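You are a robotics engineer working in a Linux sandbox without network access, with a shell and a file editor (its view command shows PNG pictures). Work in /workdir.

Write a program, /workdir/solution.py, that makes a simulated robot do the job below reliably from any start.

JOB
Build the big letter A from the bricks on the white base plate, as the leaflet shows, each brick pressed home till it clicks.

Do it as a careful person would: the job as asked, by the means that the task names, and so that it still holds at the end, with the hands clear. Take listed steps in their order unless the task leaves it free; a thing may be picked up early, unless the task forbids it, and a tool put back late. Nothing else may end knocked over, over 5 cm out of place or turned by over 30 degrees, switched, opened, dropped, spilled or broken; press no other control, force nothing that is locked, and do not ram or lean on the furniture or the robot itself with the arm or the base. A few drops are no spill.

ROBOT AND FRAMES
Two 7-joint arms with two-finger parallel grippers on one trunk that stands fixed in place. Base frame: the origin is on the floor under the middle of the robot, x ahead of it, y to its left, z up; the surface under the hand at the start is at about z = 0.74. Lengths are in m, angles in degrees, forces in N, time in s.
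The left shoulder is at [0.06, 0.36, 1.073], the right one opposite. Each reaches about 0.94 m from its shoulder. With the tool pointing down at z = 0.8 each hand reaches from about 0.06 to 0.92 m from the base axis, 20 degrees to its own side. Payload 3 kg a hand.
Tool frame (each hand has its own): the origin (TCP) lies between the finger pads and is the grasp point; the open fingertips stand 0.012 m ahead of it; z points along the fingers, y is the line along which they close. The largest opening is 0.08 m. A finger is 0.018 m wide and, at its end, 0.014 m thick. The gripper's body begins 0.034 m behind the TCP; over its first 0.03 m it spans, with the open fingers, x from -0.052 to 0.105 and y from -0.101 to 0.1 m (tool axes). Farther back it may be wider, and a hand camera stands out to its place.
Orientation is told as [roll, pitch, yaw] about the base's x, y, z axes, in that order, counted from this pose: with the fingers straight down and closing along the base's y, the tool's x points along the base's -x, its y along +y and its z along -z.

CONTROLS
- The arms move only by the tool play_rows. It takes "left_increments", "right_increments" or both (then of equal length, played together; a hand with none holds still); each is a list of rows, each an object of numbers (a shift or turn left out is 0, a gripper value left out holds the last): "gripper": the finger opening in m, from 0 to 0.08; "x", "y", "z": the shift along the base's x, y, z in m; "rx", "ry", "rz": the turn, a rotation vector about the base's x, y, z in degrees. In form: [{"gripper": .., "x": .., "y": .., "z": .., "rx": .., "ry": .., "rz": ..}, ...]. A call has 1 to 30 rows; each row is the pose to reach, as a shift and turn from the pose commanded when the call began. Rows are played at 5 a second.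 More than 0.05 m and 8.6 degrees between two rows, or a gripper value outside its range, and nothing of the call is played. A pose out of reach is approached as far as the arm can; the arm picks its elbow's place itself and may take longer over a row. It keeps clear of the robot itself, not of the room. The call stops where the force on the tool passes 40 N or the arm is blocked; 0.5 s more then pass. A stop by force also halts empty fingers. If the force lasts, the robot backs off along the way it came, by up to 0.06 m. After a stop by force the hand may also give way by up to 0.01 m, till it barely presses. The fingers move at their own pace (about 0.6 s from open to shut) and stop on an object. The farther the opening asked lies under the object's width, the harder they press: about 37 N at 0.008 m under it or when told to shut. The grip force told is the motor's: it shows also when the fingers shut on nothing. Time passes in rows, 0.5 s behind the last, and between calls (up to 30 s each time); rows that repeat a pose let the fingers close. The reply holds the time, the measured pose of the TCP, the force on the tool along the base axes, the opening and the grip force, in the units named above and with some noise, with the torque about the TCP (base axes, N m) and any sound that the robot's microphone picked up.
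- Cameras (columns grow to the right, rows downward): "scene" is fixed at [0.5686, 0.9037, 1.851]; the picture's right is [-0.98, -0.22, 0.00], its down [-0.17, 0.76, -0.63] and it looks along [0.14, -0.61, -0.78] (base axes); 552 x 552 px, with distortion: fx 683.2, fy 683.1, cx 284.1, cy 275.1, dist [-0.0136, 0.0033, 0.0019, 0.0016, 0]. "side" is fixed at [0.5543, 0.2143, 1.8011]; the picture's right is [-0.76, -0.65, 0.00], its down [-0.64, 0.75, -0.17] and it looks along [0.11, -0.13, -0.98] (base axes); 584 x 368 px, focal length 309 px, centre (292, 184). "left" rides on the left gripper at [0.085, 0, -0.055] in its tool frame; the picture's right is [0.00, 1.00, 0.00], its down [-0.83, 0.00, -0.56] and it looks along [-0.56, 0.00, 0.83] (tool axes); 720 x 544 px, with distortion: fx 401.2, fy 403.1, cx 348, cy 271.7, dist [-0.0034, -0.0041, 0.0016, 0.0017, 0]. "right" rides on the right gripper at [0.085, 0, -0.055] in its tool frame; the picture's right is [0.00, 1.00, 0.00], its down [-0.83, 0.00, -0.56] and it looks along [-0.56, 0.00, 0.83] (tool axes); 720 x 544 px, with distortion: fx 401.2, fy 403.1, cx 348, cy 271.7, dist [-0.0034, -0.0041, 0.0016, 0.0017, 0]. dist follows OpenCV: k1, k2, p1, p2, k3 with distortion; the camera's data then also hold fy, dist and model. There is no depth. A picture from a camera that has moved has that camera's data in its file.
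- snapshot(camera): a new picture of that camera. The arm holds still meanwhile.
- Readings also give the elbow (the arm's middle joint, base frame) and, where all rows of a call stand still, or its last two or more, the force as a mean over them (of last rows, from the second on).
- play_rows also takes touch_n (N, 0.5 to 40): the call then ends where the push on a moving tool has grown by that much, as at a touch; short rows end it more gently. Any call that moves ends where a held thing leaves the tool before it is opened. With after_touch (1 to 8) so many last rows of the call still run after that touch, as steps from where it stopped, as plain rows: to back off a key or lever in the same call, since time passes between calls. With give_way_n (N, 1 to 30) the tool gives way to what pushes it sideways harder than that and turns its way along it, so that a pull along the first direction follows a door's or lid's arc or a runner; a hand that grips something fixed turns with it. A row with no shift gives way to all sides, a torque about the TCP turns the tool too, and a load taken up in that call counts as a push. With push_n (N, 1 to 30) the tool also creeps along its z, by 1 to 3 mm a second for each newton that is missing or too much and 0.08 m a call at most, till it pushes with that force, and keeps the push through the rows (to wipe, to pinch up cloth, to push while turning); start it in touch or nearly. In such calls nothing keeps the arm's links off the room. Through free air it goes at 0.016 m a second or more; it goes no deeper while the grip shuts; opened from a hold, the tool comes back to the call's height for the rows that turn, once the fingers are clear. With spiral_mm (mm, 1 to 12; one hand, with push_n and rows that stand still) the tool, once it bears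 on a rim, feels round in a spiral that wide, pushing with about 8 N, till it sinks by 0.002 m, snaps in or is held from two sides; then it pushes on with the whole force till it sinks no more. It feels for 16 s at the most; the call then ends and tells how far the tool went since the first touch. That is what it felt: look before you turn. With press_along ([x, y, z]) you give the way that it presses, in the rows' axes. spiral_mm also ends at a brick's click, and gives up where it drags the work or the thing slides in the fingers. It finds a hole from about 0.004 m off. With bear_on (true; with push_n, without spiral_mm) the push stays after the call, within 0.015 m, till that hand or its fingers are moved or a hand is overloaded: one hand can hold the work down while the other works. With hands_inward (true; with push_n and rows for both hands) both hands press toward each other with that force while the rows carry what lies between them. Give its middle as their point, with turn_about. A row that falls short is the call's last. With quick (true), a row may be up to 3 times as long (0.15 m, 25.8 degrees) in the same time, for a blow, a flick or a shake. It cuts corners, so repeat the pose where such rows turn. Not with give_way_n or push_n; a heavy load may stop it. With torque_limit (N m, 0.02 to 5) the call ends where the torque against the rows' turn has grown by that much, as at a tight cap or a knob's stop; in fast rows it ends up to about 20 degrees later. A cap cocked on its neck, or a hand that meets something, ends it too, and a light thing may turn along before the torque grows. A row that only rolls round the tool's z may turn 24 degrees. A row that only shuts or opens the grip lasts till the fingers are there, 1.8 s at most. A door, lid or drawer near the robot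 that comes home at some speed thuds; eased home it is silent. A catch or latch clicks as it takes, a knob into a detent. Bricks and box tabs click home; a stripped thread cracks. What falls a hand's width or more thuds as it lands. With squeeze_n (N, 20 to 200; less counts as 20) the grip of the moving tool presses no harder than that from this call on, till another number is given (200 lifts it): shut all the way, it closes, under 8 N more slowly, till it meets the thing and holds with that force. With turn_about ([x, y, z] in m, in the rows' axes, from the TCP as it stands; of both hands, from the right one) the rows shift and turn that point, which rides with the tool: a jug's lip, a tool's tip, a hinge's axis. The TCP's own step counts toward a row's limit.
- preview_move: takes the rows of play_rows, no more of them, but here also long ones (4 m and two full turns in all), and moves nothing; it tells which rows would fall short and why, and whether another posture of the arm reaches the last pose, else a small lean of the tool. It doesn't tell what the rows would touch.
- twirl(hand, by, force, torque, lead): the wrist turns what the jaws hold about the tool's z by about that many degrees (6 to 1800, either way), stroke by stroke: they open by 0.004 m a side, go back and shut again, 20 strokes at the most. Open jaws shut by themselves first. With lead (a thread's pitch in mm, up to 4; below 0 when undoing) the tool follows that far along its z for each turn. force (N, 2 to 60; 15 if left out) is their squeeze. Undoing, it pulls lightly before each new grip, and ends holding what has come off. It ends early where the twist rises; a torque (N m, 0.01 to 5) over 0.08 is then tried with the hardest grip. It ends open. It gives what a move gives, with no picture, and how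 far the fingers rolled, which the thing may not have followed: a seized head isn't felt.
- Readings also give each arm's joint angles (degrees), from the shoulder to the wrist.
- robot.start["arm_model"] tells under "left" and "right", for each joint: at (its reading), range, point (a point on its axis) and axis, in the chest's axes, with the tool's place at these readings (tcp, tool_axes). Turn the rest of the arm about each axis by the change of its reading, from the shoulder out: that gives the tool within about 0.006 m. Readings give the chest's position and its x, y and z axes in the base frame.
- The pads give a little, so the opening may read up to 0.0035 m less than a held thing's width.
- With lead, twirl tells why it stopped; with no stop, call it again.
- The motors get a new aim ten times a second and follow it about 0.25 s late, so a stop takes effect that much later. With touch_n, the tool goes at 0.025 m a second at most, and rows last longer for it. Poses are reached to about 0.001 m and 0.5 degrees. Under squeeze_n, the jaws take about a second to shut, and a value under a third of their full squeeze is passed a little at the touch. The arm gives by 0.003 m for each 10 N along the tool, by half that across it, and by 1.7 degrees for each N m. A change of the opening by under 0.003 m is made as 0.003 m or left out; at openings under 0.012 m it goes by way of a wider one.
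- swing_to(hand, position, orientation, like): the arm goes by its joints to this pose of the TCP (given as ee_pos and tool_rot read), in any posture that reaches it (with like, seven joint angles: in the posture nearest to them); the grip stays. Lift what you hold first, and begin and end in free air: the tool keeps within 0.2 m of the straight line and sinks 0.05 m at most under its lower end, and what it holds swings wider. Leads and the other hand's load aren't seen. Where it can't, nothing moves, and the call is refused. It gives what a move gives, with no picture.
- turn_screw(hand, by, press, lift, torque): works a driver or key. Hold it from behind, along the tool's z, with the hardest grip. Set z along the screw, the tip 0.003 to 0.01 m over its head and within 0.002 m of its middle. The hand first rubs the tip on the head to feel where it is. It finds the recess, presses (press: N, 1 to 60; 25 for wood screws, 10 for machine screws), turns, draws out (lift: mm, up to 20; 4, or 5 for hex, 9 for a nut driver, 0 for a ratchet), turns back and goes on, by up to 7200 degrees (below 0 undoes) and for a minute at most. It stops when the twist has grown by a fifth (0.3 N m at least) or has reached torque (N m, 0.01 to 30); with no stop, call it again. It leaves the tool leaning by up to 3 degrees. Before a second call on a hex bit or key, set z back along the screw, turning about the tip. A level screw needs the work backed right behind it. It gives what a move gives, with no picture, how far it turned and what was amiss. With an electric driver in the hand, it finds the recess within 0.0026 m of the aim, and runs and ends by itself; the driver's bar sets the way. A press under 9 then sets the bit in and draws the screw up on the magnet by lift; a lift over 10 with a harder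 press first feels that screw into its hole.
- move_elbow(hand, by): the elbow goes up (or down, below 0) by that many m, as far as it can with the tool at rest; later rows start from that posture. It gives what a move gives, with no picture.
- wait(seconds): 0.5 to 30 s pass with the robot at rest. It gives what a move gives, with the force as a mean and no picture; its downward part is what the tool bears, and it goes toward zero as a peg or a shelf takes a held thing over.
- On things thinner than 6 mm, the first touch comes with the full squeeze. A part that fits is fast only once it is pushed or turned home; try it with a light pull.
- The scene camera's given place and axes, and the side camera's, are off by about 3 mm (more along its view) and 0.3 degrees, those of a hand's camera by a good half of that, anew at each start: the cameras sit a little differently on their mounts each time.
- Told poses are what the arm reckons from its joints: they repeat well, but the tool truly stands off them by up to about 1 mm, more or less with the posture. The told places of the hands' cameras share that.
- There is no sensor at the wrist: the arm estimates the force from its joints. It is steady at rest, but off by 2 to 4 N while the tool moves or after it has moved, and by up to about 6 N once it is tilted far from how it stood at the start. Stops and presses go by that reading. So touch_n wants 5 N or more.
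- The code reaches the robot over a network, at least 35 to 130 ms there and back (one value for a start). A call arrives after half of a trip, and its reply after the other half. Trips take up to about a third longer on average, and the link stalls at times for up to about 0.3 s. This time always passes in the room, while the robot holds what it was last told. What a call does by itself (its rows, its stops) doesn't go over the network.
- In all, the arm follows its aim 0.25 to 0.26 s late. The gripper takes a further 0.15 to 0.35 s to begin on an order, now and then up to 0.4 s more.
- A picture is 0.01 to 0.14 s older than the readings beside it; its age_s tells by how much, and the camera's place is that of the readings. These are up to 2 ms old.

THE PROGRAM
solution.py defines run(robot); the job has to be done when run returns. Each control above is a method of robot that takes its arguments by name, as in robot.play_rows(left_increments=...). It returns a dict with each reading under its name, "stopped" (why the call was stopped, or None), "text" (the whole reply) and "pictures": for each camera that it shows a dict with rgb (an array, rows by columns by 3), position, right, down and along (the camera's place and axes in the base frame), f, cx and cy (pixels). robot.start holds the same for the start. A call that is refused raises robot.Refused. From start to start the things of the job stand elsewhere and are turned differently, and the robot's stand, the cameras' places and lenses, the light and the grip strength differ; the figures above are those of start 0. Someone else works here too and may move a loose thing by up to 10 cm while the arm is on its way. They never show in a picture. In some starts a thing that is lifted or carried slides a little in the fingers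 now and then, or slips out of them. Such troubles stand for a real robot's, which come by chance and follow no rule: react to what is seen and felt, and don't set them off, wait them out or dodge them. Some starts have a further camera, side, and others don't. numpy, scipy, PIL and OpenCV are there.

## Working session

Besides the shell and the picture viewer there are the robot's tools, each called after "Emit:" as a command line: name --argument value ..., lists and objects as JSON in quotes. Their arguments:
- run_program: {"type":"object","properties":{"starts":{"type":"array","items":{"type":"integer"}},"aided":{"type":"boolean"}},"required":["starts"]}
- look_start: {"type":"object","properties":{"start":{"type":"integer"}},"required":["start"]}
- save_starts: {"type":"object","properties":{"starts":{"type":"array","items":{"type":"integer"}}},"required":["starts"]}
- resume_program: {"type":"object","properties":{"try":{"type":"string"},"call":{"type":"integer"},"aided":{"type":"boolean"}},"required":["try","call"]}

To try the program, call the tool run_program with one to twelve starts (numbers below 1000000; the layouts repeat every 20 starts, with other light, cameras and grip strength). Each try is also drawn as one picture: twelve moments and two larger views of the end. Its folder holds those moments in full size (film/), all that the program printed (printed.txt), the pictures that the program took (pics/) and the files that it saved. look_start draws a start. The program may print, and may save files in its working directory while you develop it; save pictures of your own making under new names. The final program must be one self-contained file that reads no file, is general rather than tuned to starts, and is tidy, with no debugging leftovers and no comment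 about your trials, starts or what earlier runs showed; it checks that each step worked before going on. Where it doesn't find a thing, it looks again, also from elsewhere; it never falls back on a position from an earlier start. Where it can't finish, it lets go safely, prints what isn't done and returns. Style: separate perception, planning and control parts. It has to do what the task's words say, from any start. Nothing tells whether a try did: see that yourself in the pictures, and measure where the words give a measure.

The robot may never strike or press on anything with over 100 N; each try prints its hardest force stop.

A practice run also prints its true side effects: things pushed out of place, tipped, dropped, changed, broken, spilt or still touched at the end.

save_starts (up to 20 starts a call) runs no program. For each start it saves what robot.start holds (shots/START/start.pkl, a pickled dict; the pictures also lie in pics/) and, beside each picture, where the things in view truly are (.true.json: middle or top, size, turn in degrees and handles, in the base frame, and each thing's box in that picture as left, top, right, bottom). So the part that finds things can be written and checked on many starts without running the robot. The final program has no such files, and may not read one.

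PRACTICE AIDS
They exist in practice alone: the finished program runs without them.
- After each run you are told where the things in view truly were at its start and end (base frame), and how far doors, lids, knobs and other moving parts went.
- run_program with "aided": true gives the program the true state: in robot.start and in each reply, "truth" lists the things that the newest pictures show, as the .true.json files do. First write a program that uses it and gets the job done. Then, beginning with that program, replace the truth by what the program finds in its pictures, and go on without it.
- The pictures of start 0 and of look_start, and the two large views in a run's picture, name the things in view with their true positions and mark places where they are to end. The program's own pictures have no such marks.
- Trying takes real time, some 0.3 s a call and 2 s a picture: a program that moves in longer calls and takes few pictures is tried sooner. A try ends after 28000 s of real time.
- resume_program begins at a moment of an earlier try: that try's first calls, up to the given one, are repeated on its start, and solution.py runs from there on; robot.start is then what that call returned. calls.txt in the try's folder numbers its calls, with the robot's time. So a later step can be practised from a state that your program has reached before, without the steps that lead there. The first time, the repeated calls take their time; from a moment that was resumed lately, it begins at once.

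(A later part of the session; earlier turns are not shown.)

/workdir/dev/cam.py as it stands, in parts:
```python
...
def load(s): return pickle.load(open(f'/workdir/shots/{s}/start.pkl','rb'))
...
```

```bash
cd /workdir && for s in 41 44 48 52; do echo "== $s"; grep -n -B14 "can't be built in" runs/021_start$s/notes.txt | cut -c1-220 | head -50; done
```

```text
== 41
1-[2]     view left [0.5  0.27 1.08] missing ['blue2x3', 'orange2x3', 'red2x3', 'green2x3', 'yellow2x10', 'pink2x6', 'pinksloped 2x2']
2-[5]     view right [ 0.5  -0.27  1.08] missing ['blue2x3', 'orange2x3', 'red2x3', 'pink2x6']
3-[14] blue 2x3 brick: right BUILD cost 0.2 open 0.048 hold [ 0.  0. 18.] from [ 0.573 -0.203  0.762] tilt 0 to [0.595 0.037 0.764] tilt 0
4-[20]     hover 0.98 457 plate moved [ 0.3  1.7 -0.2] 0.2
5:[20] SETBACK the blue 2x3 brick can't be built in as it is held
== 44
1-[2]     view left [0.5  0.27 1.08] missing ['blue2x3', 'orange2x3', 'red2x3', 'green2x3', 'yellow2x10', 'pink2x6', 'pinksloped 2x2']
2-[5]     view right [ 0.5  -0.27  1.08] missing ['blue2x3', 'orange2x3', 'red2x3', 'pink2x6']
3-[14] blue 2x3 brick: right BUILD cost 0.2 open 0.056 hold [ 0.  0. 18.] from [ 0.542 -0.327  0.762] tilt 0 to [ 0.534 -0.031  0.764] tilt 0
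4-[20]     hover 0.95 472 plate moved [-0.5  0.6 -0.4] 0.2
5:[20] SETBACK the blue 2x3 brick can't be built in as it is held
6-    laid               [ 0.5 -0.4  0.1] [ 0.1 -0.   0.2] [ 0.4 -0.6 -0.4]  stop
7-[27]     short 1.6 0.1 
8-[34] blue 2x3 brick: right BUILD cost 0.2 open 0.056 hold [ 0.  0. 18.] from [ 0.687 -0.097  0.757] tilt 0 to [ 0.533 -0.03   0.764] tilt 0
9-[40]     hover None None plate moved [0. 0. 0.] 0.0
10-[43]     view left [0.54 0.01 1.04] missing ['blue2x3']
11-[47]     hover None None plate moved [0. 0. 0.] 0.0
12-[50]     view left [0.53 0.02 1.04] missing ['blue2x3']
13:[51] SETBACK the blue 2x3 brick can't be built in as it is held
== 48
21-[53]     hover 0.9 445 plate moved [ 0.2 -0.4 -0.1] 0.1
22-    ready: seen seat - aimed (tool axes) [ 0.22 -0.31 -0.2 ] [0.11 0.15 0.1 ] hits 304 0.88
23-    touch              [-0.1  1.1  4.4] [-0.2 -0.  -0.2] [ 0.   1.2 -1.2]  stop
24-    pressed            [1.1 1.7 4. ] [-0.5 -0.1 -0.3] [-3.9 -0.8 16.8]  
25-    pressed            [1.8 2.  3.9] [-0.2 -0.2 -0.3] [-3.8 -1.2 20.9]  
26-    pressed            [2.1 2.1 3.8] [ 0.2 -0.3 -0.2] [-6.5 -2.3 26.8]  
27-    pressed            [2.6 2.6 3.8] [ 0.3 -0.4 -0.2] [-8.1 -3.5 33. ]  
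28-    pressed            [2.8 2.8 3.7] [ 0.6 -0.5 -0.1] [-7.  -2.  34.1]  
29-[63]     STOP stopped in row 2 (right hand): the force on the tool passed its limit at 40 N (the readings are from after the
30-    pressed            [3.6 3.5 3.7] [ 0.5 -0.6 -0.1] [-0.2  1.3  2.8]  stop
31-    eased              [3.7 3.5 3.7] [ 0.5 -0.6 -0.1] [0.8 1.5 2.2]  
32-    after: seen seat - tool (tool axes) [-1.67 -1.31  3.99] [-0.01  0.45 -0.3 ] hits 310 0.89
33-[66]     short 1.7 0.1 
34-[67]     caught? 0.93 [2.5 1.7 0.2]
35:[67] SETBACK the blue 2x3 brick can't be built in as it is held
== 52
1-[2]     view left [0.5  0.27 1.08] missing ['blue2x3', 'orange2x3', 'red2x3', 'green2x3', 'yellow2x10', 'pink2x6', 'pinksloped 2x2']
2-[5]     view right [ 0.5  -0.27  1.08] missing ['blue2x3', 'orange2x3', 'red2x3', 'pink2x6']
3-[14] blue 2x3 brick: right BUILD cost 0.2 open 0.056 hold [ 0.  0. 18.] from [ 0.504 -0.268  0.761] tilt 0 to [ 0.577 -0.016  0.763] tilt 0
4-[20]     hover 1.0 790 plate moved [-0.1 -0.4 -0.2] 0.1
5-    ready: seen seat - aimed (tool axes) [ 0.19 -0.07  0.13] [-0.07  0.58 -0.15] hits 726 0.97
6-    touch              [ 0.4 -0.2  4.7] [-0.2  0.   0.1] [-0.9  1.8 -0.9]  stop
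7-    pressed            [0.9 0.4 4.5] [-0.2  0.   0.1] [-6.7 -1.2 19.5]  
8-    pressed            [1.4 0.8 4.4] [-0.  -0.2  0.1] [-6.8 -3.  25.3]  
9-[27]     STOP stopped in row 3 (right hand): the force on the tool passed its limit at 45 N (the readings are from after the
10-    pressed            [1.9 0.8 1.1] [-0.  -0.2  0.2] [-1.3  2.   1.2]  stop
11-    eased              [1.8 0.9 1.1] [ 0.1 -0.2  0.2] [-0.9  2.1  0.1]  
12-    after: seen seat - tool (tool axes) [-1.4  -0.51  4.09] [-0.57 -0.12  0.06] hits 731 0.95
13-[31]     caught? 0.96 [1.5 0.6 0.6]
14:[31] SETBACK the blue 2x3 brick can't be built in as it is held
15-    laid               [-0.   0.8 -0.3] [-0.2  0.2  0.1] [0.1 0.9 0. ]  stop
16-[45] blue 2x3 brick: right BUILD cost 0.2 open 0.056 hold [ 0.  0. 18.] from [ 0.448 -0.017  0.756] tilt 0 to [ 0.577 -0.017  0.763] tilt 0
17-[50]     hover 1.0 797 plate moved [ 1.4  0.7 -0. ] 0.2
18:[50] SETBACK the blue 2x3 brick can't be built in as it is held
19-    laid               [ 0.2 -0.1 -0.4] [-0.2 -0.   0. ] [-0.9  0.9 -1.6]  stop
20-[64] blue 2x3 brick: right BUILD cost 0.2 open 0.056 hold [ 0.  0. 18.] from [ 0.448 -0.017  0.756] tilt 0 to [ 0.579 -0.016  0.763] tilt 0
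21-[69]     hover 1.0 784 plate moved [0.7 0.1 0.7] 0.0
22-    ready: seen seat - aimed (tool axes) [-0.58 -0.44  0.28] [ 0.36  0.05 -0.02] hits 716 0.96
23-    touch              [0.2 0.  4. ] [-0.2 -0.  -0.1] [-0.6  0.7  0. ]  stop
24-    pressed            [0.7 0.5 3.9] [-0.1 -0.2 -0.1] [-4.9 -3.3 20.6]  
25-    pressed            [1.2 1.  3.7] [ 0.1 -0.4 -0.1] [-6.7 -4.2 26.4]  
26-    pressed            [1.4 1.3 0.7] [ 0.1 -0.4 -0.1] [-5.4 -1.5 25.7]  
27-    pressed            [1.6 1.5 0.7] [ 0.1 -0.4 -0.1] [-9.3 -4.2 34.8]  
28-    pressed            [1.9 1.7 0.7] [ 0.1 -0.4 -0.1] [-7.3 -3.6 34.4]  
29-    pressed            [2.2 2.  0.7] [ 0.1 -0.4 -0.1] [-8.4 -3.2 36.1]  
30-    eased              [2.3 1.6 0.8] [ 0.3  0.  -0.1] [-1.7  1.1  1.2]  
31-    after: seen seat - tool (tool axes) [-0.69 -0.6   4.21] [-0.47 -0.4  -0.15] hits 728 0.95
32-[83]     caught? 0.97 [ 2.   1.2 -0.1]
33:[83] SETBACK the blue 2x3 brick can't be built in as it is held
34-    laid               [ 0.   0.2 -0.1] [0.2 0.1 0.1] [-1.6 -0.9  0.5]  stop
35-[97] blue 2x3 brick: right BUILD cost 0.2 open 0.056 hold [ 0.  0. 18.] from [ 0.448 -0.018  0.756] tilt 0 to [ 0.579 -0.016  0.763] tilt 0
36-[102]     hover 1.0 801 plate moved [ 2.1  1.4 -0.2] 0.1
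37:[102] SETBACK the blue 2x3 brick can't be built in as it is held
38-    laid               [ 0.2  0.9 -3.4] [ 0.  -0.  -0.2] [-2.6  1.2  2.8]  
39-[116] blue 2x3 brick: right BUILD cost 0.2 open 0.056 hold [ 0.  0. 18.] from [ 0.447 -0.017  0.756] tilt 0 to [ 0.581 -0.015  0.763] tilt 0
40-[121]     hover 0.99 752 plate moved [-0.7  0.3 -0.5] 0.1
41-    ready: seen seat - aimed (tool axes) [-0.23  0.61 -0.66] [0.16 0.05 0.06] hits 729 0.96
42-    touch              [-0.   0.5  4.3] [ 0.   0.2 -0. ] [-0.3  2.8  0.9]  stop
43-    pressed            [1.5 1.1 4. ] [ 0.2 -0.   0.1] [-4.5 -0.2 20.4]  
44-    pressed            [1.7 1.2 3.9] [ 0.3 -0.2  0.1] [-5.  -1.7 26.3]  
45-[128]     STOP stopped in row 3 (right hand): the force on the tool passed its limit at 40 N (the readings are from after the
46-    pressed            [1.6 1.9 1.4] [ 0.3 -0.1  0.1] [0.4 2.7 0.4]  stop
47-    eased              [1.7 1.7 1.2] [ 0.3 -0.1  0.1] [0.2 2.4 0.5]  
48-    after: seen seat - tool (tool axes) [-1.37 -0.57  4.04] [-0.04 -0.14 -0.03] hits 729 0.95
49-[132]     caught? 0.97 [ 1.4  0.5 -0. ]
50:[132] SETBACK the blue 2x3 brick can't be built in as it is held
```

```bash
cd /workdir && for s in 48 52; do echo "== $s"; grep -n "SETBACK\|refused\|short\|unwound\|BUILD\|LAY\|would" runs/021_start$s/notes.txt | cut -c1-260 | head -70; done
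```

```text
== 48
4:[10]     short 1.8 0.3 
6:[20] blue 2x3 brick: right BUILD cost 0.2 open 0.056 hold [ 0.  0. 18.] from [ 0.581 -0.281  0.761] tilt 0 to [ 0.619 -0.066  0.764] tilt 0
20:[47] blue 2x3 brick: right BUILD cost 0.2 open 0.056 hold [ 0.  0. 18.] from [ 0.489 -0.208  0.762] tilt 0 to [0.631 0.078 0.764] tilt 0
33:[66]     short 1.7 0.1 
35:[67] SETBACK the blue 2x3 brick can't be built in as it is held
37:[75]     right hand would fall short: row 29, 30 (row 29: joint 7 at its end (1 is at the shoulder); short by 0.002 m and 162.0 degrees; another posture of the arm reaches the last pose)
38:[75]     preview refused right right BUILD cost 0.3 open 0.056 hold [ 0.  0. 18.] from [0.5   0.083 0.757] tilt 0 to [0.631 0.077 0.763] tilt 0
39:[79]     unwound right [89.8, 48.2, -49.0, 103.7, 46.7, 50.7, 118.6]
40:[80]     right hand would fall short: row 29, 30 (row 29: joint 7 at its end (1 is at the shoulder); short by 0.002 m and 164.0 degrees; another posture of the arm reaches the last pose)
41:[80]     preview refused right right BUILD cost 0.5 open 0.056 hold [ 0.  0. 18.] from [0.5   0.082 0.756] tilt 0 to [0.631 0.077 0.763] tilt 0
42:[84]     unwound right [86.2, 49.8, -43.4, 106.4, 48.0, 44.2, 116.3]
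43:[85]     right hand would fall short: row 29, 30 (row 29: joint 7 at its end (1 is at the shoulder); short by 0.002 m and 164.0 degrees; another posture of the arm reaches the last pose)
44:[85]     preview refused right right BUILD cost 0.3 open 0.056 hold [ 0.  0. 18.] from [0.5   0.082 0.757] tilt 0 to [0.631 0.077 0.763] tilt 0
45:[86] blue 2x3 brick: right BUILD cost 0.3 open 0.056 hold [ 0.  0. 18.] from [0.5   0.082 0.757] tilt 0 to [0.631 0.077 0.763] tilt 0
56:[112] orange 2x3 brick: left BUILD cost 0.2 open 0.056 hold [ 0.  0. 18.] from [0.483 0.403 0.762] tilt 0 to [ 0.618 -0.061  0.783] tilt 0
65:[130]     unwound right [119.1, 35.6, -153.9, 152.7, 16.8, 61.2, 48.8]
66:[131]     right hand would fall short: row 29, 30 (row 29: joint 7 at its end (1 is at the shoulder); short by 0.017 m and 160.0 degrees; another posture of the arm reaches the last pose)
67:[131]     preview refused right right BUILD cost 2.0 open 0.056 hold [ 0.  0. 18.] from [ 0.506 -0.371  0.762] tilt 1 to [0.631 0.082 0.782] tilt 0
68:[135]     unwound right [135.7, -13.1, -137.9, 147.2, -23.1, 25.0, 101.6]
69:[136]     right hand would fall short: row 28, 29, 30 (row 28: joint 1 at its end (1 is at the shoulder); short by 0.017 m and 6.0 degrees; another posture of the arm reaches the last pose)
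70:[136]     preview refused right right BUILD cost 0.5 open 0.056 hold [ 0.  0. 18.] from [ 0.507 -0.371  0.761] tilt 0 to [0.631 0.082 0.782] tilt 0
71:[137]     right hand would fall short: row 9, 10, 11, 12, 13, 14, 15, 16, 17 (row 9: joint 1, 7 at its end (1 is at the shoulder); short by 0.022 m and 1.0 degrees; another posture of the arm reaches the last p
72:[137]     preview refused right right BUILD cost 0.5 open 0.056 hold [ 0.  0. 18.] from [ 0.507 -0.371  0.761] tilt 0 to [0.631 0.082 0.782] tilt 0
73:[138]     right hand would fall short: row 28, 29, 30 (row 28: joint 1, 2 at its end (1 is at the shoulder); short by 0.019 m and 6.0 degrees; another posture of the arm reaches the last pose)
74:[138]     preview refused right right BUILD cost 0.7 open 0.056 hold [ 0.  0. 18.] from [ 0.591 -0.362  0.761] tilt 0 to [0.631 0.082 0.782] tilt 0
75:[139]     right hand would fall short: row 10, 11, 12, 13, 14, 15, 16, 17 (row 10: joint 1, 7 at its end (1 is at the shoulder); short by 0.035 m and 1.0 degrees; another posture of the arm reaches the last pos
76:[139]     preview refused right right BUILD cost 0.7 open 0.056 hold [ 0.  0. 18.] from [ 0.591 -0.362  0.761] tilt 0 to [0.631 0.082 0.782] tilt 0
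77:[140]     right hand would fall short: row 28, 29, 30 (row 28: joint 1 at its end (1 is at the shoulder); short by 0.026 m and 10.0 degrees; another posture of the arm reaches the last pose)
78:[140]     preview refused right right BUILD cost 1.0 open 0.056 hold [ 0.  0. 18.] from [ 0.674 -0.352  0.76 ] tilt 0 to [0.631 0.082 0.782] tilt 0
79:[141]     right hand would fall short: row 10, 11, 12, 13, 14, 15, 16, 17, 18 (row 10: joint 1, 7 at its end (1 is at the shoulder); short by 0.022 m and 1.0 degrees; another posture of the arm reaches the last
80:[141]     preview refused right right BUILD cost 1.0 open 0.056 hold [ 0.  0. 18.] from [ 0.674 -0.352  0.76 ] tilt 0 to [0.631 0.082 0.782] tilt 0
81:[142]     right hand would fall short: row 28, 29, 30 (row 28: joint 1 at its end (1 is at the shoulder); short by 0.014 m and 5.0 degrees; another posture of the arm reaches the last pose)
82:[142]     preview refused right right BUILD cost 1.1 open 0.056 hold [ 4.  0. 18.] from [ 0.506 -0.367  0.761] tilt 0 to [0.631 0.078 0.782] tilt 0
83:[143]     right hand would fall short: row 9, 10, 11, 12, 13, 14, 15, 16, 17 (row 9: joint 1, 7 at its end (1 is at the shoulder); short by 0.018 m and 1.0 degrees; another posture of the arm reaches the last p
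84:[143]     preview refused right right BUILD cost 1.1 open 0.056 hold [-4.  0. 18.] from [ 0.507 -0.375  0.761] tilt 0 to [0.631 0.078 0.782] tilt 0
85:[144]     right hand would fall short: row 9, 10, 11, 12, 13, 14, 15, 16, 17 (row 9: joint 1, 7 at its end (1 is at the shoulder); short by 0.023 m and 1.0 degrees; another posture of the arm reaches the last p
86:[144]     preview refused right right BUILD cost 1.3 open 0.056 hold [ 4.  0. 18.] from [ 0.506 -0.367  0.761] tilt 0 to [0.632 0.086 0.782] tilt 0
87:[145]     right hand would fall short: row 28, 29, 30 (row 28: joint 1, 2 at its end (1 is at the shoulder); short by 0.021 m and 7.0 degrees; another posture of the arm reaches the last pose)
88:[145]     preview refused right right BUILD cost 1.3 open 0.056 hold [-4.  0. 18.] from [ 0.507 -0.375  0.761] tilt 0 to [0.632 0.086 0.782] tilt 0
89:[146]     right hand would fall short: row 28, 29, 30 (row 28: joint 1 at its end (1 is at the shoulder); short by 0.017 m and 6.0 degrees; another posture of the arm reaches the last pose)
90:[146]     preview refused right right BUILD cost 1.3 open 0.056 hold [ 4.  0. 18.] from [ 0.59  -0.358  0.761] tilt 0 to [0.631 0.078 0.782] tilt 0
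91:[147]     right hand would fall short: row 10, 11, 12, 13, 14, 15, 16, 17 (row 10: joint 1, 7 at its end (1 is at the shoulder); short by 0.033 m and 1.0 degrees; another posture of the arm reaches the last pos
92:[147]     preview refused right right BUILD cost 1.3 open 0.056 hold [-4.  0. 18.] from [ 0.591 -0.365  0.762] tilt 0 to [0.631 0.078 0.782] tilt 0
93:[148]     right hand would fall short: row 10, 11, 12, 13, 14, 15, 16, 17 (row 10: joint 1, 7 at its end (1 is at the shoulder); short by 0.035 m and 2.0 degrees; another posture of the arm reaches the last pos
94:[148]     preview refused right right BUILD cost 1.5 open 0.056 hold [ 4.  0. 18.] from [ 0.59  -0.358  0.761] tilt 0 to [0.632 0.086 0.782] tilt 0
95:[149]     right hand would fall short: row 27, 28, 29, 30 (row 27: joint 1, 2 at its end (1 is at the shoulder); short by 0.007 m and 2.0 degrees; another posture of the arm reaches the last pose)
96:[149]     preview refused right right BUILD cost 1.5 open 0.056 hold [-4.  0. 18.] from [ 0.591 -0.365  0.762] tilt 0 to [0.632 0.086 0.782] tilt 0
97:[150]     right hand would fall short: row 28, 29, 30 (row 28: joint 1, 2 at its end (1 is at the shoulder); short by 0.021 m and 8.0 degrees; another posture of the arm reaches the last pose)
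98:[150]     preview refused right right BUILD cost 1.6 open 0.056 hold [ 4.  0. 18.] from [ 0.674 -0.348  0.76 ] tilt 0 to [0.631 0.078 0.782] tilt 0
99:[151]     right hand would fall short: row 10, 11, 12, 13, 14, 15, 16, 17, 18 (row 10: joint 1, 7 at its end (1 is at the shoulder); short by 0.013 m and 1.0 degrees; another posture of the arm reaches the last
100:[151]     preview refused right right BUILD cost 1.6 open 0.056 hold [-4.  0. 18.] from [ 0.674 -0.356  0.76 ] tilt 0 to [0.631 0.078 0.782] tilt 0
101:[152]     right hand would fall short: row 28, 29, 30 (row 28: joint 1 at its end (1 is at the shoulder); short by 0.011 m and 4.0 degrees; another posture of the arm reaches the last pose)
102:[152]     preview refused right right BUILD cost 1.8 open 0.056 hold [ 8.  0. 18.] from [ 0.506 -0.363  0.761] tilt 0 to [0.631 0.074 0.782] tilt 0
103:[153]     right hand would fall short: row 9, 10, 11, 12, 13, 14, 15, 16, 17 (row 9: joint 1, 7 at its end (1 is at the shoulder); short by 0.012 m and 1.0 degrees; another posture of the arm reaches the last p
104:[153]     preview refused right right BUILD cost 1.8 open 0.056 hold [-8.  0. 18.] from [ 0.508 -0.379  0.761] tilt 0 to [0.631 0.074 0.782] tilt 0
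105:[154]     right hand would fall short: row 10, 11, 12, 13, 14, 15, 16, 17, 18 (row 10: joint 1, 7 at its end (1 is at the shoulder); short by 0.023 m and 1.0 degrees; another posture of the arm reaches the last
106:[154]     preview refused right right BUILD cost 1.8 open 0.056 hold [ 4.  0. 18.] from [ 0.674 -0.348  0.76 ] tilt 0 to [0.632 0.086 0.782] tilt 0
107:[155]     right hand would fall short: row 28, 29, 30 (row 28: joint 1, 2 at its end (1 is at the shoulder); short by 0.03 m and 11.0 degrees; another posture of the arm reaches the last pose)
108:[155]     preview refused right right BUILD cost 1.8 open 0.056 hold [-4.  0. 18.] from [ 0.674 -0.356  0.76 ] tilt 0 to [0.632 0.086 0.782] tilt 0
109:[156]     right hand would fall short: row 28, 29, 30 (row 28: joint 1 at its end (1 is at the shoulder); short by 0.014 m and 5.0 degrees; another posture of the arm reaches the last pose)
110:[156]     preview refused right right BUILD cost 2.0 open 0.056 hold [ 8.  0. 18.] from [ 0.589 -0.354  0.761] tilt 0 to [0.631 0.074 0.782] tilt 0
111:[157]     right hand would fall short: row 10, 11, 12, 13, 14, 15, 16, 17 (row 10: joint 1, 7 at its end (1 is at the shoulder); short by 0.029 m and 1.0 degrees; another posture of the arm reaches the last pos
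112:[157]     preview refused right right BUILD cost 2.0 open 0.056 hold [-8.  0. 18.] from [ 0.592 -0.369  0.762] tilt 0 to [0.631 0.074 0.782] tilt 0
113:[158]     right hand would fall short: row 9, 10, 11, 12, 13, 14, 15, 16, 17 (row 9: joint 1, 7 at its end (1 is at the shoulder); short by 0.03 m and 1.0 degrees; another posture of the arm reaches the last po
114:[158]     preview refused right right BUILD cost 2.0 open 0.056 hold [ 8.  0. 18.] from [ 0.506 -0.363  0.761] tilt 0 to [0.632 0.09  0.782] tilt 0
115:[159]     right hand would fall short: row 27, 28, 29, 30 (row 27: joint 1 at its end (1 is at the shoulder); short by 0.006 m and 2.0 degrees; another posture of the arm reaches the last pose)
116:[159]     preview refused right right BUILD cost 2.0 open 0.056 hold [-8.  0. 18.] from [ 0.508 -0.379  0.761] tilt 0 to [0.632 0.09  0.782] tilt 0
117:[160]     right hand would fall short: row 26, 27, 28, 29, 30 (row 26: joint 1 at its end (1 is at the shoulder); short by 0.007 m and 2.0 degrees; another posture of the arm reaches the last pose)
118:[160]     preview refused right right BUILD cost 2.1 open 0.056 hold [ 0.  0. 19.] from [ 0.507 -0.371  0.763] tilt 10 to [0.631 0.082 0.784] tilt 10
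119:[161]     right hand would fall short: row 11, 12, 13, 14, 15, 16, 17 (row 11: joint 1, 7 at its end (1 is at the shoulder); short by 0.022 m and 1.0 degrees; another posture of the arm reaches the last pose)
== 52
3:[14] blue 2x3 brick: right BUILD cost 0.2 open 0.056 hold [ 0.  0. 18.] from [ 0.504 -0.268  0.761] tilt 0 to [ 0.577 -0.016  0.763] tilt 0
14:[31] SETBACK the blue 2x3 brick can't be built in as it is held
16:[45] blue 2x3 brick: right BUILD cost 0.2 open 0.056 hold [ 0.  0. 18.] from [ 0.448 -0.017  0.756] tilt 0 to [ 0.577 -0.017  0.763] tilt 0
18:[50] SETBACK the blue 2x3 brick can't be built in as it is held
20:[64] blue 2x3 brick: right BUILD cost 0.2 open 0.056 hold [ 0.  0. 18.] from [ 0.448 -0.017  0.756] tilt 0 to [ 0.579 -0.016  0.763] tilt 0
33:[83] SETBACK the blue 2x3 brick can't be built in as it is held
35:[97] blue 2x3 brick: right BUILD cost 0.2 open 0.056 hold [ 0.  0. 18.] from [ 0.448 -0.018  0.756] tilt 0 to [ 0.579 -0.016  0.763] tilt 0
37:[102] SETBACK the blue 2x3 brick can't be built in as it is held
39:[116] blue 2x3 brick: right BUILD cost 0.2 open 0.056 hold [ 0.  0. 18.] from [ 0.447 -0.017  0.756] tilt 0 to [ 0.581 -0.015  0.763] tilt 0
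50:[132] SETBACK the blue 2x3 brick can't be built in as it is held
52:[146] blue 2x3 brick: right BUILD cost 0.2 open 0.056 hold [ 0.  0. 18.] from [ 0.448 -0.018  0.756] tilt 0 to [ 0.581 -0.015  0.763] tilt 0
65:[165] SETBACK the blue 2x3 brick can't be built in as it is held
66:[165] SETBACK no place was found to leave the blue 2x3 brick
67:[165] SETBACK no place was found to leave the blue 2x3 brick
68:[165] SETBACK no place was found to leave the blue 2x3 brick
69:[165] SETBACK no place was found to leave the blue 2x3 brick
70:[165] SETBACK no place was found to leave the blue 2x3 brick
71:[165] SETBACK no place was found to leave the blue 2x3 brick
72:[165] SETBACK no place was found to leave the blue 2x3 brick
73:[165] SETBACK no place was found to leave the blue 2x3 brick
74:[165] SETBACK no place was found to leave the blue 2x3 brick
75:[165] SETBACK no place was found to leave the blue 2x3 brick
76:[165] SETBACK no place was found to leave the blue 2x3 brick
77:[165] SETBACK no place was found to leave the blue 2x3 brick
78:[165] SETBACK no place was found to leave the blue 2x3 brick
79:[165] SETBACK no place was found to leave the blue 2x3 brick
80:[165] SETBACK no place was found to leave the blue 2x3 brick
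81:[165] SETBACK no place was found to leave the blue 2x3 brick
82:[165] SETBACK no place was found to leave the blue 2x3 brick
83:[165] SETBACK no place was found to leave the blue 2x3 brick
84:[165] SETBACK no place was found to leave the blue 2x3 brick
85:[165] SETBACK no place was found to leave the blue 2x3 brick
86:[165] SETBACK no place was found to leave the blue 2x3 brick
87:[165] SETBACK no place was found to leave the blue 2x3 brick
```

```bash
cd /workdir && cat runs/022_start52/notes.txt | cut -c1-900 | head -20; cat runs/022_start52/printed.txt | cut -c1-1200 | head; python - <<'E'
import pickle
s=pickle.load(open('shots/0/start.pkl','rb'))
import pprint; pprint.pprint(s['arm_model']['right'],width=200)
E
```

```text
    touch: seen seat - tool (tool axes) [ 0.74 -0.05  2.92] [ 0.14  0.29 -0.13] hits 726 0.95
    spiral: seen seat - tool (tool axes) [ 0.56 -0.18 -0.23] [-0.26  0.62 -0.14] hits 744 0.95
above [-0.6  -0.03 -5.84] [-2.7  1.1 -1.2] False None
touch [-0.56  0.37 -3.54] [-1.8  0.5 -1.2] False stopped in row 7 (right hand): the force on the tool changed by as much as was asked; the commanded pose now lies on the row's line, as far along as the tool got
spiral [ 0.11 -0.36 -0.34] [-0.8 -0.8 -0.5] True stopped in row 5 (right hand): it sank and bears again, or is held from two sides; the commanded pose is now the measured one
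right_mean force: [-1.01, 0.11, 6.88]
right_torque: [-0.07, -0.1, 0.06]
right_grip_width: 0.0312
right_grasp_force: 23.5
right_joint angles: [44.8, 41.1, -11.0, 109.2, 14.0, 30.8, 106.6]
right_elbow: [0.2619, -0.182, 1.2579]
right joints allow a turn about the tool's z of: [40.0, -360.0]
{'at': [8.69, -15.42, 9.1, 143.08, 3.04, 52.17, 15.59],
 'axis': [[0.0, 0.0, 1.0], [-0.151, 0.9885, 0.0], [-0.2628, -0.0402, 0.964], [-0.2999, 0.9531, -0.0421], [0.761, 0.2124, -0.613], [-0.269, 0.9632, -0.0002], [0.0005, 0.0, -1.0]],
 'point': [[0.06, -0.36, 0.0], [0.06, -0.36, 0.0], [-0.023, -0.3727, 0.3046], [0.0526, -0.3479, 0.3263], [0.3923, -0.2486, 0.156], [0.3923, -0.2486, 0.156], [0.4771, -0.2249, 0.049]],
 'range': [[-164.0, 164.0], [-99.0, 99.0], [-164.0, 164.0], [6.0, 174.0], [-164.0, 164.0], [-33.0, 179.0], [-209.0, 119.0]],
 'slides': [False, False, False, False, False, False, False],
 'tcp': [0.4772, -0.2249, -0.051],
 'tool_axes': [[-1.0, -0.0002, -0.0005], [-0.0002, 1.0, 0.0], [0.0005, 0.0, -1.0]]}
```

```bash
cd /workdir && python - <<'E'
import pickle
s=pickle.load(open('shots/0/start.pkl','rb'))
import pprint; pprint.pprint(s['arm_model']['left'],width=200)
E
grep -h "tool_rot\|joint angles" runs/022_start52/*.txt | head; ls runs/022_start52; grep -h "unwound" runs/021*/notes.txt | head -40
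```

```text
{'at': [6.94, -8.14, 6.07, 133.12, 0.97, 54.9, 12.29],
 'axis': [[0.0, 0.0, -1.0], [0.1208, 0.9927, 0.0], [0.1405, -0.0171, -0.9899], [0.2241, 0.9745, 0.015], [-0.8, 0.1751, 0.5738], [0.2146, 0.9767, 0.0011], [-0.0017, -0.0007, 1.0]],
 'point': [[0.06, 0.36, 0.0], [0.06, 0.36, 0.0], [0.0156, 0.3654, 0.3128], [0.0952, 0.3469, 0.3244], [0.4483, 0.2681, 0.1716], [0.4483, 0.2681, 0.1716], [0.5344, 0.2493, 0.0648]],
 'range': [[-164.0, 164.0], [-99.0, 99.0], [-164.0, 164.0], [6.0, 174.0], [-164.0, 164.0], [-33.0, 179.0], [-209.0, 119.0]],
 'slides': [False, False, False, False, False, False, False],
 'tcp': [0.5346, 0.2494, -0.0352],
 'tool_axes': [[-1.0, 0.0017, -0.0017], [0.0017, 1.0, 0.0007], [0.0017, 0.0007, -1.0]]}
right_joint angles: [44.8, 41.1, -11.0, 109.2, 14.0, 30.8, 106.6]
alias.txt
calls.txt
film
film.png
looks.pkl
notes.txt
pics
printed.txt
solution.py
[176]     unwound left [-119.6, -56.2, 153.5, 79.8, 16.3, 32.3, 29.9]
[180]     unwound left [-130.8, -66.8, 162.3, 61.8, 6.0, 35.9, 35.0]
[185]     unwound left [-130.2, -71.7, 160.4, 57.8, 9.7, 36.1, 33.7]
[200]     unwound left [-145.1, -50.3, 157.0, 83.1, 46.8, 40.2, -66.3]
[204]     unwound left [-157.3, -31.6, 161.8, 112.6, 16.8, 37.9, -87.3]
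[208]     unwound left [-156.6, -38.0, 163.3, 110.1, 19.1, 34.1, -86.9]
[213]     unwound left [-152.6, -43.2, 159.6, 108.3, 26.1, 32.9, -91.2]
[228]     unwound left [-134.6, -45.0, 155.2, 86.0, 21.9, 53.8, -130.0]
[232]     unwound left [-152.5, -21.6, 151.6, 131.8, 20.5, 30.8, -98.7]
[236]     unwound left [-153.2, -29.0, 155.7, 129.5, 27.3, 26.5, -101.3]
[241]     unwound left [-151.2, -34.7, 154.8, 127.5, 36.0, 24.9, -107.4]
[256]     unwound left [-148.7, -56.8, 159.1, 63.3, 19.5, 62.4, 46.3]
[260]     unwound left [-163.4, -45.2, 153.7, 91.7, 25.1, 48.1, -106.7]
[264]     unwound left [-160.0, -51.7, 151.4, 89.4, 30.9, 47.1, -107.8]
[269]     unwound left [-161.8, -55.0, 153.7, 88.0, 31.1, 44.7, -107.8]
[314]     unwound left [-140.2, -42.6, 162.6, 86.6, 15.0, 52.3, -126.3]
[318]     unwound left [-125.2, -52.8, 156.7, 76.3, 22.6, 55.1, -67.8]
[322]     unwound left [-123.0, -61.2, 153.7, 69.9, 28.4, 54.8, -68.3]
[327]     unwound left [-126.7, -63.5, 159.3, 68.4, 23.9, 51.8, -66.2]
[361]     unwound right [52.0, 66.9, -48.2, 69.4, 22.3, 75.7, 118.7]
[365]     unwound right [50.1, 61.1, -42.8, 82.3, 16.0, 65.2, 118.3]
[412]     unwound right [61.0, 44.2, -44.2, 109.8, 6.6, 52.3, 117.6]
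[416]     unwound right [54.2, 42.1, -40.2, 116.3, 1.9, 43.9, 117.9]
[421]     unwound right [54.6, 47.5, -40.2, 114.9, 7.1, 41.5, 115.7]
[462]     unwound left [-163.7, 46.1, 134.2, 151.3, -34.0, 68.5, -149.8]
[466]     unwound left [-140.0, -23.5, 147.8, 130.1, 23.1, 32.0, -91.1]
[470]     unwound left [-139.1, -31.9, 150.1, 126.9, 33.5, 29.1, -96.3]
[475]     unwound left [-144.8, -35.2, 156.5, 125.6, 33.5, 25.3, -96.3]
[490]     unwound left [-141.9, -43.5, 157.5, 72.3, 16.8, 68.0, -130.0]
[508]     unwound left [-152.8, -47.8, 152.2, 87.3, 26.0, 51.7, -101.7]
[512]     unwound left [-156.5, -51.3, 159.5, 86.4, 22.4, 46.5, -98.1]
[517]     unwound left [-153.2, -56.3, 155.1, 84.6, 30.1, 45.8, -102.1]
[535]     unwound left [-143.9, -46.1, 155.6, 63.7, 17.1, 73.2, 49.4]
[103]     unwound right [-105.9, -19.9, 126.4, 146.6, -8.4, 27.3, 113.4]
[107]     unwound right [-123.9, -23.2, 137.8, 147.2, -14.5, 19.7, 114.0]
[112]     unwound right [-126.1, -29.7, 141.7, 145.9, -7.7, 15.0, 110.5]
[127]     unwound right [-131.7, -59.1, 161.9, 71.1, 20.2, 31.8, -2.7]
[131]     unwound right [-118.7, -27.0, 146.5, 125.4, 24.8, 34.2, 88.6]
[135]     unwound right [-136.0, -29.7, 162.3, 125.8, 17.3, 27.3, 91.8]
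[140]     unwound right [-135.7, -34.5, 162.7, 124.2, 23.0, 24.8, 87.4]
```

```bash
cd /workdir; for d in runs/018* runs/021*; do echo "== $d"; grep -A4 "yellow 2x10 brick: .* BUILD" $d/notes.txt $d/printed.txt 2>/dev/null| cut -d: -f2- | sed 's/^runs[^ ]*txt-//' | cut -c1-170 | head -6; done; grep -n "target gone\|not as aimed\|SLID" runs/021*/notes.txt | cut -c1-160 | head -70
```

```text
== runs/018_start14
[214] yellow 2x10 brick: left BUILD cost 0.5 open 0.056 hold [ 0.  0. 18.] from [0.764 0.385 0.763] tilt 0 to [0.768 0.069 0.841] tilt 0
[220]     hover 0.92 516 plate moved [ 0.6 -0.4 -0.1] 0.1
 held True build False
    touch              [ 0.9 -0.2  5. ] [-0.  -0.3  0. ] [-1.9 -1.4  0.5]  stop
    pressed            [1.5 0.1 4.3] [-0.4 -0.4  0.2] [-7.3  3.3 19.8]  
== runs/018_start15
[551] yellow 2x10 brick: left BUILD cost 0.2 open 0.056 hold [ 0.  0. 18.] from [0.606 0.312 0.762] tilt 0 to [ 0.574 -0.074  0.84 ] tilt 0
[557]     hover 0.94 502 plate moved [ 0.   0.3 -0.3] 0.5
 held True build False
    touch              [ 0.1 -0.3  4.7] [ 0.1 -0.1 -0.1] [-1.7  0.6  0.8]  stop
    pressed            [ 0.8 -0.9  3.8] [-0.2  0.1 -0.2] [-7.7  6.  26.3]  
== runs/018_start21
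[221] yellow 2x10 brick: left BUILD cost 0.2 open 0.056 hold [ 0.  0. 18.] from [0.669 0.444 0.763] tilt 0 to [0.665 0.079 0.841] tilt 0
[227]     hover 0.9 490 plate moved [0.1 0.  0.1] 0.2
 held True build False
    touch              [0.4 0.3 4.4] [0.  0.3 0.1] [-1.3  1.4  1.1]  stop
    pressed            [0.8 0.1 3.8] [-0.1  0.2  0.1] [-8.1  5.4 26.9]  
== runs/018_start30
[207] yellow 2x10 brick: left BUILD cost 0.2 open 0.056 hold [ 0.  0. 18.] from [0.624 0.366 0.762] tilt 0 to [0.541 0.053 0.84 ] tilt 0
[213]     hover 0.92 488 plate moved [-0.1  0.  -0. ] 0.0
 held True build False
    touch              [-0.  -0.6  4.5] [-0.3 -0.3 -0. ] [ 1.3  0.1 -0.6]  stop
    pressed            [ 0.8 -1.2  4. ] [-0.2 -0.4 -0. ] [-6.3  5.2 29.8]  
== runs/021_start40
[265] yellow 2x10 brick: left BUILD cost 0.2 open 0.056 hold [ 0.  0. 18.] from [0.753 0.406 0.762] tilt 0 to [0.747 0.081 0.841] tilt 0
[269]     unwound left [-161.8, -55.0, 153.7, 88.0, 31.1, 44.7, -107.8]
[272]     hover 0.9 489 plate moved [0.3 0.4 0. ] 0.3
 held True build False
    touch              [-0.3  0.2  4.2] [0.1 0.3 0.1] [ 2.3 -1.3  1.9]  stop
== runs/021_start41
[237] yellow 2x10 brick: left BUILD cost 0.2 open 0.056 hold [ 0.  0. 18.] from [0.668 0.444 0.762] tilt 0 to [0.668 0.072 0.84 ] tilt 0
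[243]     hover 0.86 364 plate moved [0.4 0.3 0.7] 0.1
 held True build False
    touch              [-0.3  0.5  3.9] [0.3 0.  0.1] [ 1.9 -1.7  0.2]  stop
    pressed            [ 1.3 -0.6  3.3] [-0.  -0.1 -0. ] [-4.6  3.  24.6]  
== runs/021_start42
[219] yellow 2x10 brick: left BUILD cost 0.2 open 0.056 hold [ 0.  0. 18.] from [0.636 0.364 0.762] tilt 0 to [ 0.617 -0.008  0.841] tilt 0
[225]     hover 0.9 451 plate moved [ 0.1 -0.4 -0.6] 0.2
 held True build False
    touch              [ 0.6 -0.1  4.7] [-0.2 -0.2  0.2] [-0.2 -0.6  0.5]  stop
    pressed            [ 1.9 -1.3  3.3] [-0.3 -0.3 -0.1] [-5.3  3.1 25. ]  
== runs/021_start43
[247] yellow 2x10 brick: left BUILD cost 0.2 open 0.056 hold [ 0.  0. 18.] from [0.633 0.379 0.761] tilt 0 to [ 0.614 -0.004  0.84 ] tilt 0
[253]     hover 0.94 420 plate moved [ 0.1  0.3 -0.5] 0.0
 held True build False
    touch              [ 0.7 -0.5  5.9] [-0.1 -0.1 -0.2] [-0.9  0.3  1.6]  stop
    pressed            [ 1.5 -0.6  4.8] [-0.3 -0.3 -0.2] [-6.6  3.3 26.4]  
== runs/021_start44
[524] yellow 2x10 brick: left BUILD cost 0.2 open 0.056 hold [ 0.  0. 18.] from [0.656 0.344 0.762] tilt 0 to [0.634 0.038 0.84 ] tilt 0
[530]     hover 0.59 321 plate moved [0.3 0.2 0.2] 0.4
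 held True build False
    touch              [-0.2 -0.7  4.4] [-0.2  0.3 -0.2] [ 2.4 -0.4 -0.1]  stop
    pressed            [ 1.2 -1.6  4. ] [-0.4 -0.2 -0.2] [-4.7  3.4 25. ]  
== runs/021_start45
[204] yellow 2x10 brick: left BUILD cost 0.2 open 0.056 hold [ 0.  0. 18.] from [0.573 0.315 0.762] tilt 0 to [ 0.493 -0.07   0.841] tilt 0
[210]     SLID 4.2 [0.1 0.  4.2] [0.  0.  0.1]
[210]     hover 0.88 498 plate moved [ 0.3  0.8 -0.2] 0.1
 held True build False
    touch              [-0.1  0.3  3.7] [-0.1  0.1  0.1] [0.8 1.9 0.9]  stop
== runs/021_start46
[214] yellow 2x10 brick: left BUILD cost 0.2 open 0.056 hold [ 0.  0. 18.] from [0.74  0.344 0.762] tilt 0 to [0.649 0.04  0.841] tilt 0
[220]     hover 0.89 322 plate moved [-0.1  0.  -0.3] 0.1
 held True build False
    touch              [-0.2 -0.   4. ] [0.  0.  0.1] [0.9 0.7 1.5]  stop
    pressed            [ 1.2 -1.2  3.5] [-0.2 -0.2  0.1] [-4.2  3.2 24.8]  
== runs/021_start47
[262] yellow 2x10 brick: left BUILD cost 0.2 open 0.056 hold [ 0.  0. 18.] from [0.674 0.281 0.762] tilt 0 to [ 0.58  -0.033  0.841] tilt 0
[268]     hover 0.89 495 plate moved [ 0.1 -0.1 -0.7] 0.2
 seen seat - aimed (tool axes) [-0.18 -0.19  0.66] [0.03 0.48 0.02] hits 283 0.88
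    touch              [0.3 0.1 4.6] [-0.1 -0.3  0. ] [ 1.1 -1.5  0.7]  stop
    pressed            [ 1.2 -1.2  4.1] [-0.2 -0.2  0.1] [-3.9  3.4 27.3]  
== runs/021_start48
== runs/021_start49
[226] yellow 2x10 brick: left BUILD cost 0.2 open 0.056 hold [ 0.  0. 18.] from [0.689 0.357 0.762] tilt 0 to [0.677 0.033 0.841] tilt 0
[232]     hover 0.88 342 plate moved [0.1 0.3 0.4] 0.1
 held True build False
    touch              [-0.2 -0.6  3.7] [-0.1 -0.  -0. ] [1.5 0.9 1. ]  stop
    pressed            [ 1.9 -1.4  3.1] [-0.4 -0.3 -0.1] [-3.3  4.2 24.7]  
== runs/021_start52
== runs/021_start56
[215] yellow 2x10 brick: left BUILD cost 2.1 open 0.056 hold [ 0.  0. 19.] from [0.739 0.217 0.764] tilt 10 to [ 0.71  -0.092  0.842] tilt 10
[221]     hover 0.9 256 plate moved [ 0.4 -0.2 -0.3] 0.2
 held True build False
    touch              [-0.2 -0.2  3.9] [-0.1 -0.3  0.1] [-0.4  0.2  0.4]  stop
    pressed            [ 0.2 -0.6  3.5] [-0.1 -0.5  0.1] [-4.6  4.3 21.1]  
runs/021_start42/notes.txt:131:[357]     SLID 1.7 [-1.7 -0.2 -0.1] [0.1 0.  0.1]
runs/021_start42/notes.txt:148:[385]     SLID 1.8 [ 0.7 -0.  -1. ] [-0.5  1.6 -0.1]
runs/021_start43/notes.txt:143:[324]     not as aimed at stage 1: fresh False 0.000 0
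runs/021_start43/notes.txt:144:[327]     not as aimed at stage 1: fresh False 0.000 0
runs/021_start43/notes.txt:145:[330]     not as aimed at stage 1: fresh False 0.000 0
runs/021_start43/notes.txt:146:[333]     not as aimed at stage 1: fresh False 0.000 0
runs/021_start43/notes.txt:147:[336]     not as aimed at stage 1: fresh False 0.000 0
runs/021_start43/notes.txt:148:[339]     not as aimed at stage 1: fresh False 0.000 0
runs/021_start43/notes.txt:149:[342]     not as aimed at stage 1: fresh False 0.000 0
runs/021_start43/notes.txt:151:[348]     not as aimed at stage 1: fresh False 0.000 0
runs/021_start43/notes.txt:152:[351]     not as aimed at stage 1: fresh False 0.000 0
runs/021_start43/notes.txt:153:[354]     not as aimed at stage 1: fresh False 0.000 0
runs/021_start43/notes.txt:154:[357]     not as aimed at stage 1: fresh False 0.000 0
runs/021_start43/notes.txt:155:[360]     not as aimed at stage 1: fresh False 0.000 0
runs/021_start43/notes.txt:156:[363]     not as aimed at stage 1: fresh False 0.000 0
runs/021_start43/notes.txt:157:[366]     not as aimed at stage 1: fresh False 0.000 0
runs/021_start43/notes.txt:159:[372]     not as aimed at stage 1: fresh False 0.000 0
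runs/021_start43/notes.txt:160:[375]     not as aimed at stage 1: fresh False 0.000 0
runs/021_start43/notes.txt:161:[378]     not as aimed at stage 1: fresh False 0.000 0
runs/021_start43/notes.txt:162:[381]     not as aimed at stage 1: fresh False 0.000 0
runs/021_start43/notes.txt:163:[384]     not as aimed at stage 1: fresh False 0.000 0
runs/021_start43/notes.txt:164:[387]     not as aimed at stage 1: fresh False 0.000 0
runs/021_start43/notes.txt:165:[390]     not as aimed at stage 1: fresh False 0.000 0
runs/021_start43/notes.txt:167:[396]     not as aimed at stage 1: fresh False 0.000 0
runs/021_start43/notes.txt:168:[399]     not as aimed at stage 1: fresh False 0.000 0
runs/021_start43/notes.txt:169:[402]     not as aimed at stage 1: fresh False 0.000 0
runs/021_start43/notes.txt:170:[405]     not as aimed at stage 1: fresh False 0.000 0
runs/021_start43/notes.txt:171:[408]     not as aimed at stage 1: fresh False 0.000 0
runs/021_start43/notes.txt:172:[411]     not as aimed at stage 1: fresh False 0.000 0
runs/021_start43/notes.txt:173:[414]     not as aimed at stage 1: fresh False 0.000 0
runs/021_start43/notes.txt:175:[420]     not as aimed at stage 1: fresh False 0.000 0
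runs/021_start43/notes.txt:176:[423]     not as aimed at stage 1: fresh False 0.000 0
runs/021_start43/notes.txt:177:[426]     not as aimed at stage 1: fresh False 0.000 0
runs/021_start43/notes.txt:178:[429]     not as aimed at stage 1: fresh False 0.000 0
runs/021_start43/notes.txt:179:[432]     not as aimed at stage 1: fresh False 0.000 0
runs/021_start43/notes.txt:180:[435]     not as aimed at stage 1: fresh False 0.000 0
runs/021_start43/notes.txt:181:[438]     not as aimed at stage 1: fresh False 0.000 0
runs/021_start43/notes.txt:183:[444]     not as aimed at stage 1: fresh False 0.000 0
runs/021_start43/notes.txt:184:[447]     not as aimed at stage 1: fresh False 0.000 0
runs/021_start43/notes.txt:185:[450]     not as aimed at stage 1: fresh False 0.000 0
runs/021_start43/notes.txt:186:[453]     not as aimed at stage 1: fresh False 0.000 0
runs/021_start43/notes.txt:187:[456]     not as aimed at stage 1: fresh False 0.000 0
runs/021_start43/notes.txt:188:[459]     not as aimed at stage 1: fresh False 0.000 0
runs/021_start43/notes.txt:189:[462]     not as aimed at stage 1: fresh False 0.000 0
runs/021_start43/notes.txt:191:[468]     not as aimed at stage 1: fresh False 0.000 0
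runs/021_start43/notes.txt:192:[471]     not as aimed at stage 1: fresh False 0.000 0
runs/021_start43/notes.txt:193:[474]     not as aimed at stage 1: fresh False 0.000 0
runs/021_start43/notes.txt:194:[477]     not as aimed at stage 1: fresh False 0.000 0
runs/021_start43/notes.txt:195:[480]     not as aimed at stage 1: fresh False 0.000 0
runs/021_start43/notes.txt:196:[483]     not as aimed at stage 1: fresh False 0.000 0
runs/021_start43/notes.txt:197:[486]     not as aimed at stage 1: fresh False 0.000 0
runs/021_start43/notes.txt:199:[492]     not as aimed at stage 1: fresh False 0.000 0
runs/021_start43/notes.txt:200:[495]     not as aimed at stage 1: fresh False 0.000 0
runs/021_start43/notes.txt:201:[498]     not as aimed at stage 1: fresh False 0.000 0
runs/021_start43/notes.txt:202:[501]     not as aimed at stage 1: fresh False 0.000 0
runs/021_start43/notes.txt:203:[504]     not as aimed at stage 1: fresh False 0.000 0
runs/021_start43/notes.txt:204:[507]     not as aimed at stage 1: fresh False 0.000 0
runs/021_start43/notes.txt:205:[510]     not as aimed at stage 1: fresh False 0.000 0
runs/021_start43/notes.txt:207:[516]     not as aimed at stage 1: fresh False 0.000 0
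runs/021_start43/notes.txt:208:[519]     not as aimed at stage 1: fresh False 0.000 0
runs/021_start43/notes.txt:209:[522]     not as aimed at stage 1: fresh False 0.000 0
runs/021_start43/notes.txt:210:[525]     not as aimed at stage 1: fresh False 0.000 0
runs/021_start43/notes.txt:211:[528]     not as aimed at stage 1: fresh False 0.000 0
runs/021_start43/notes.txt:212:[531]     not as aimed at stage 1: fresh False 0.000 0
runs/021_start43/notes.txt:213:[534]     not as aimed at stage 1: fresh False 0.000 0
runs/021_start43/notes.txt:215:[540]     not as aimed at stage 1: fresh False 0.000 0
runs/021_start43/notes.txt:216:[543]     not as aimed at stage 1: fresh False 0.000 0
runs/021_start43/notes.txt:217:[546]     not as aimed at stage 1: fresh False 0.000 0
runs/021_start43/notes.txt:218:[549]     not as aimed at stage 1: fresh False 0.000 0
runs/021_start43/notes.txt:219:[552]     not as aimed at stage 1: fresh False 0.000 0
```

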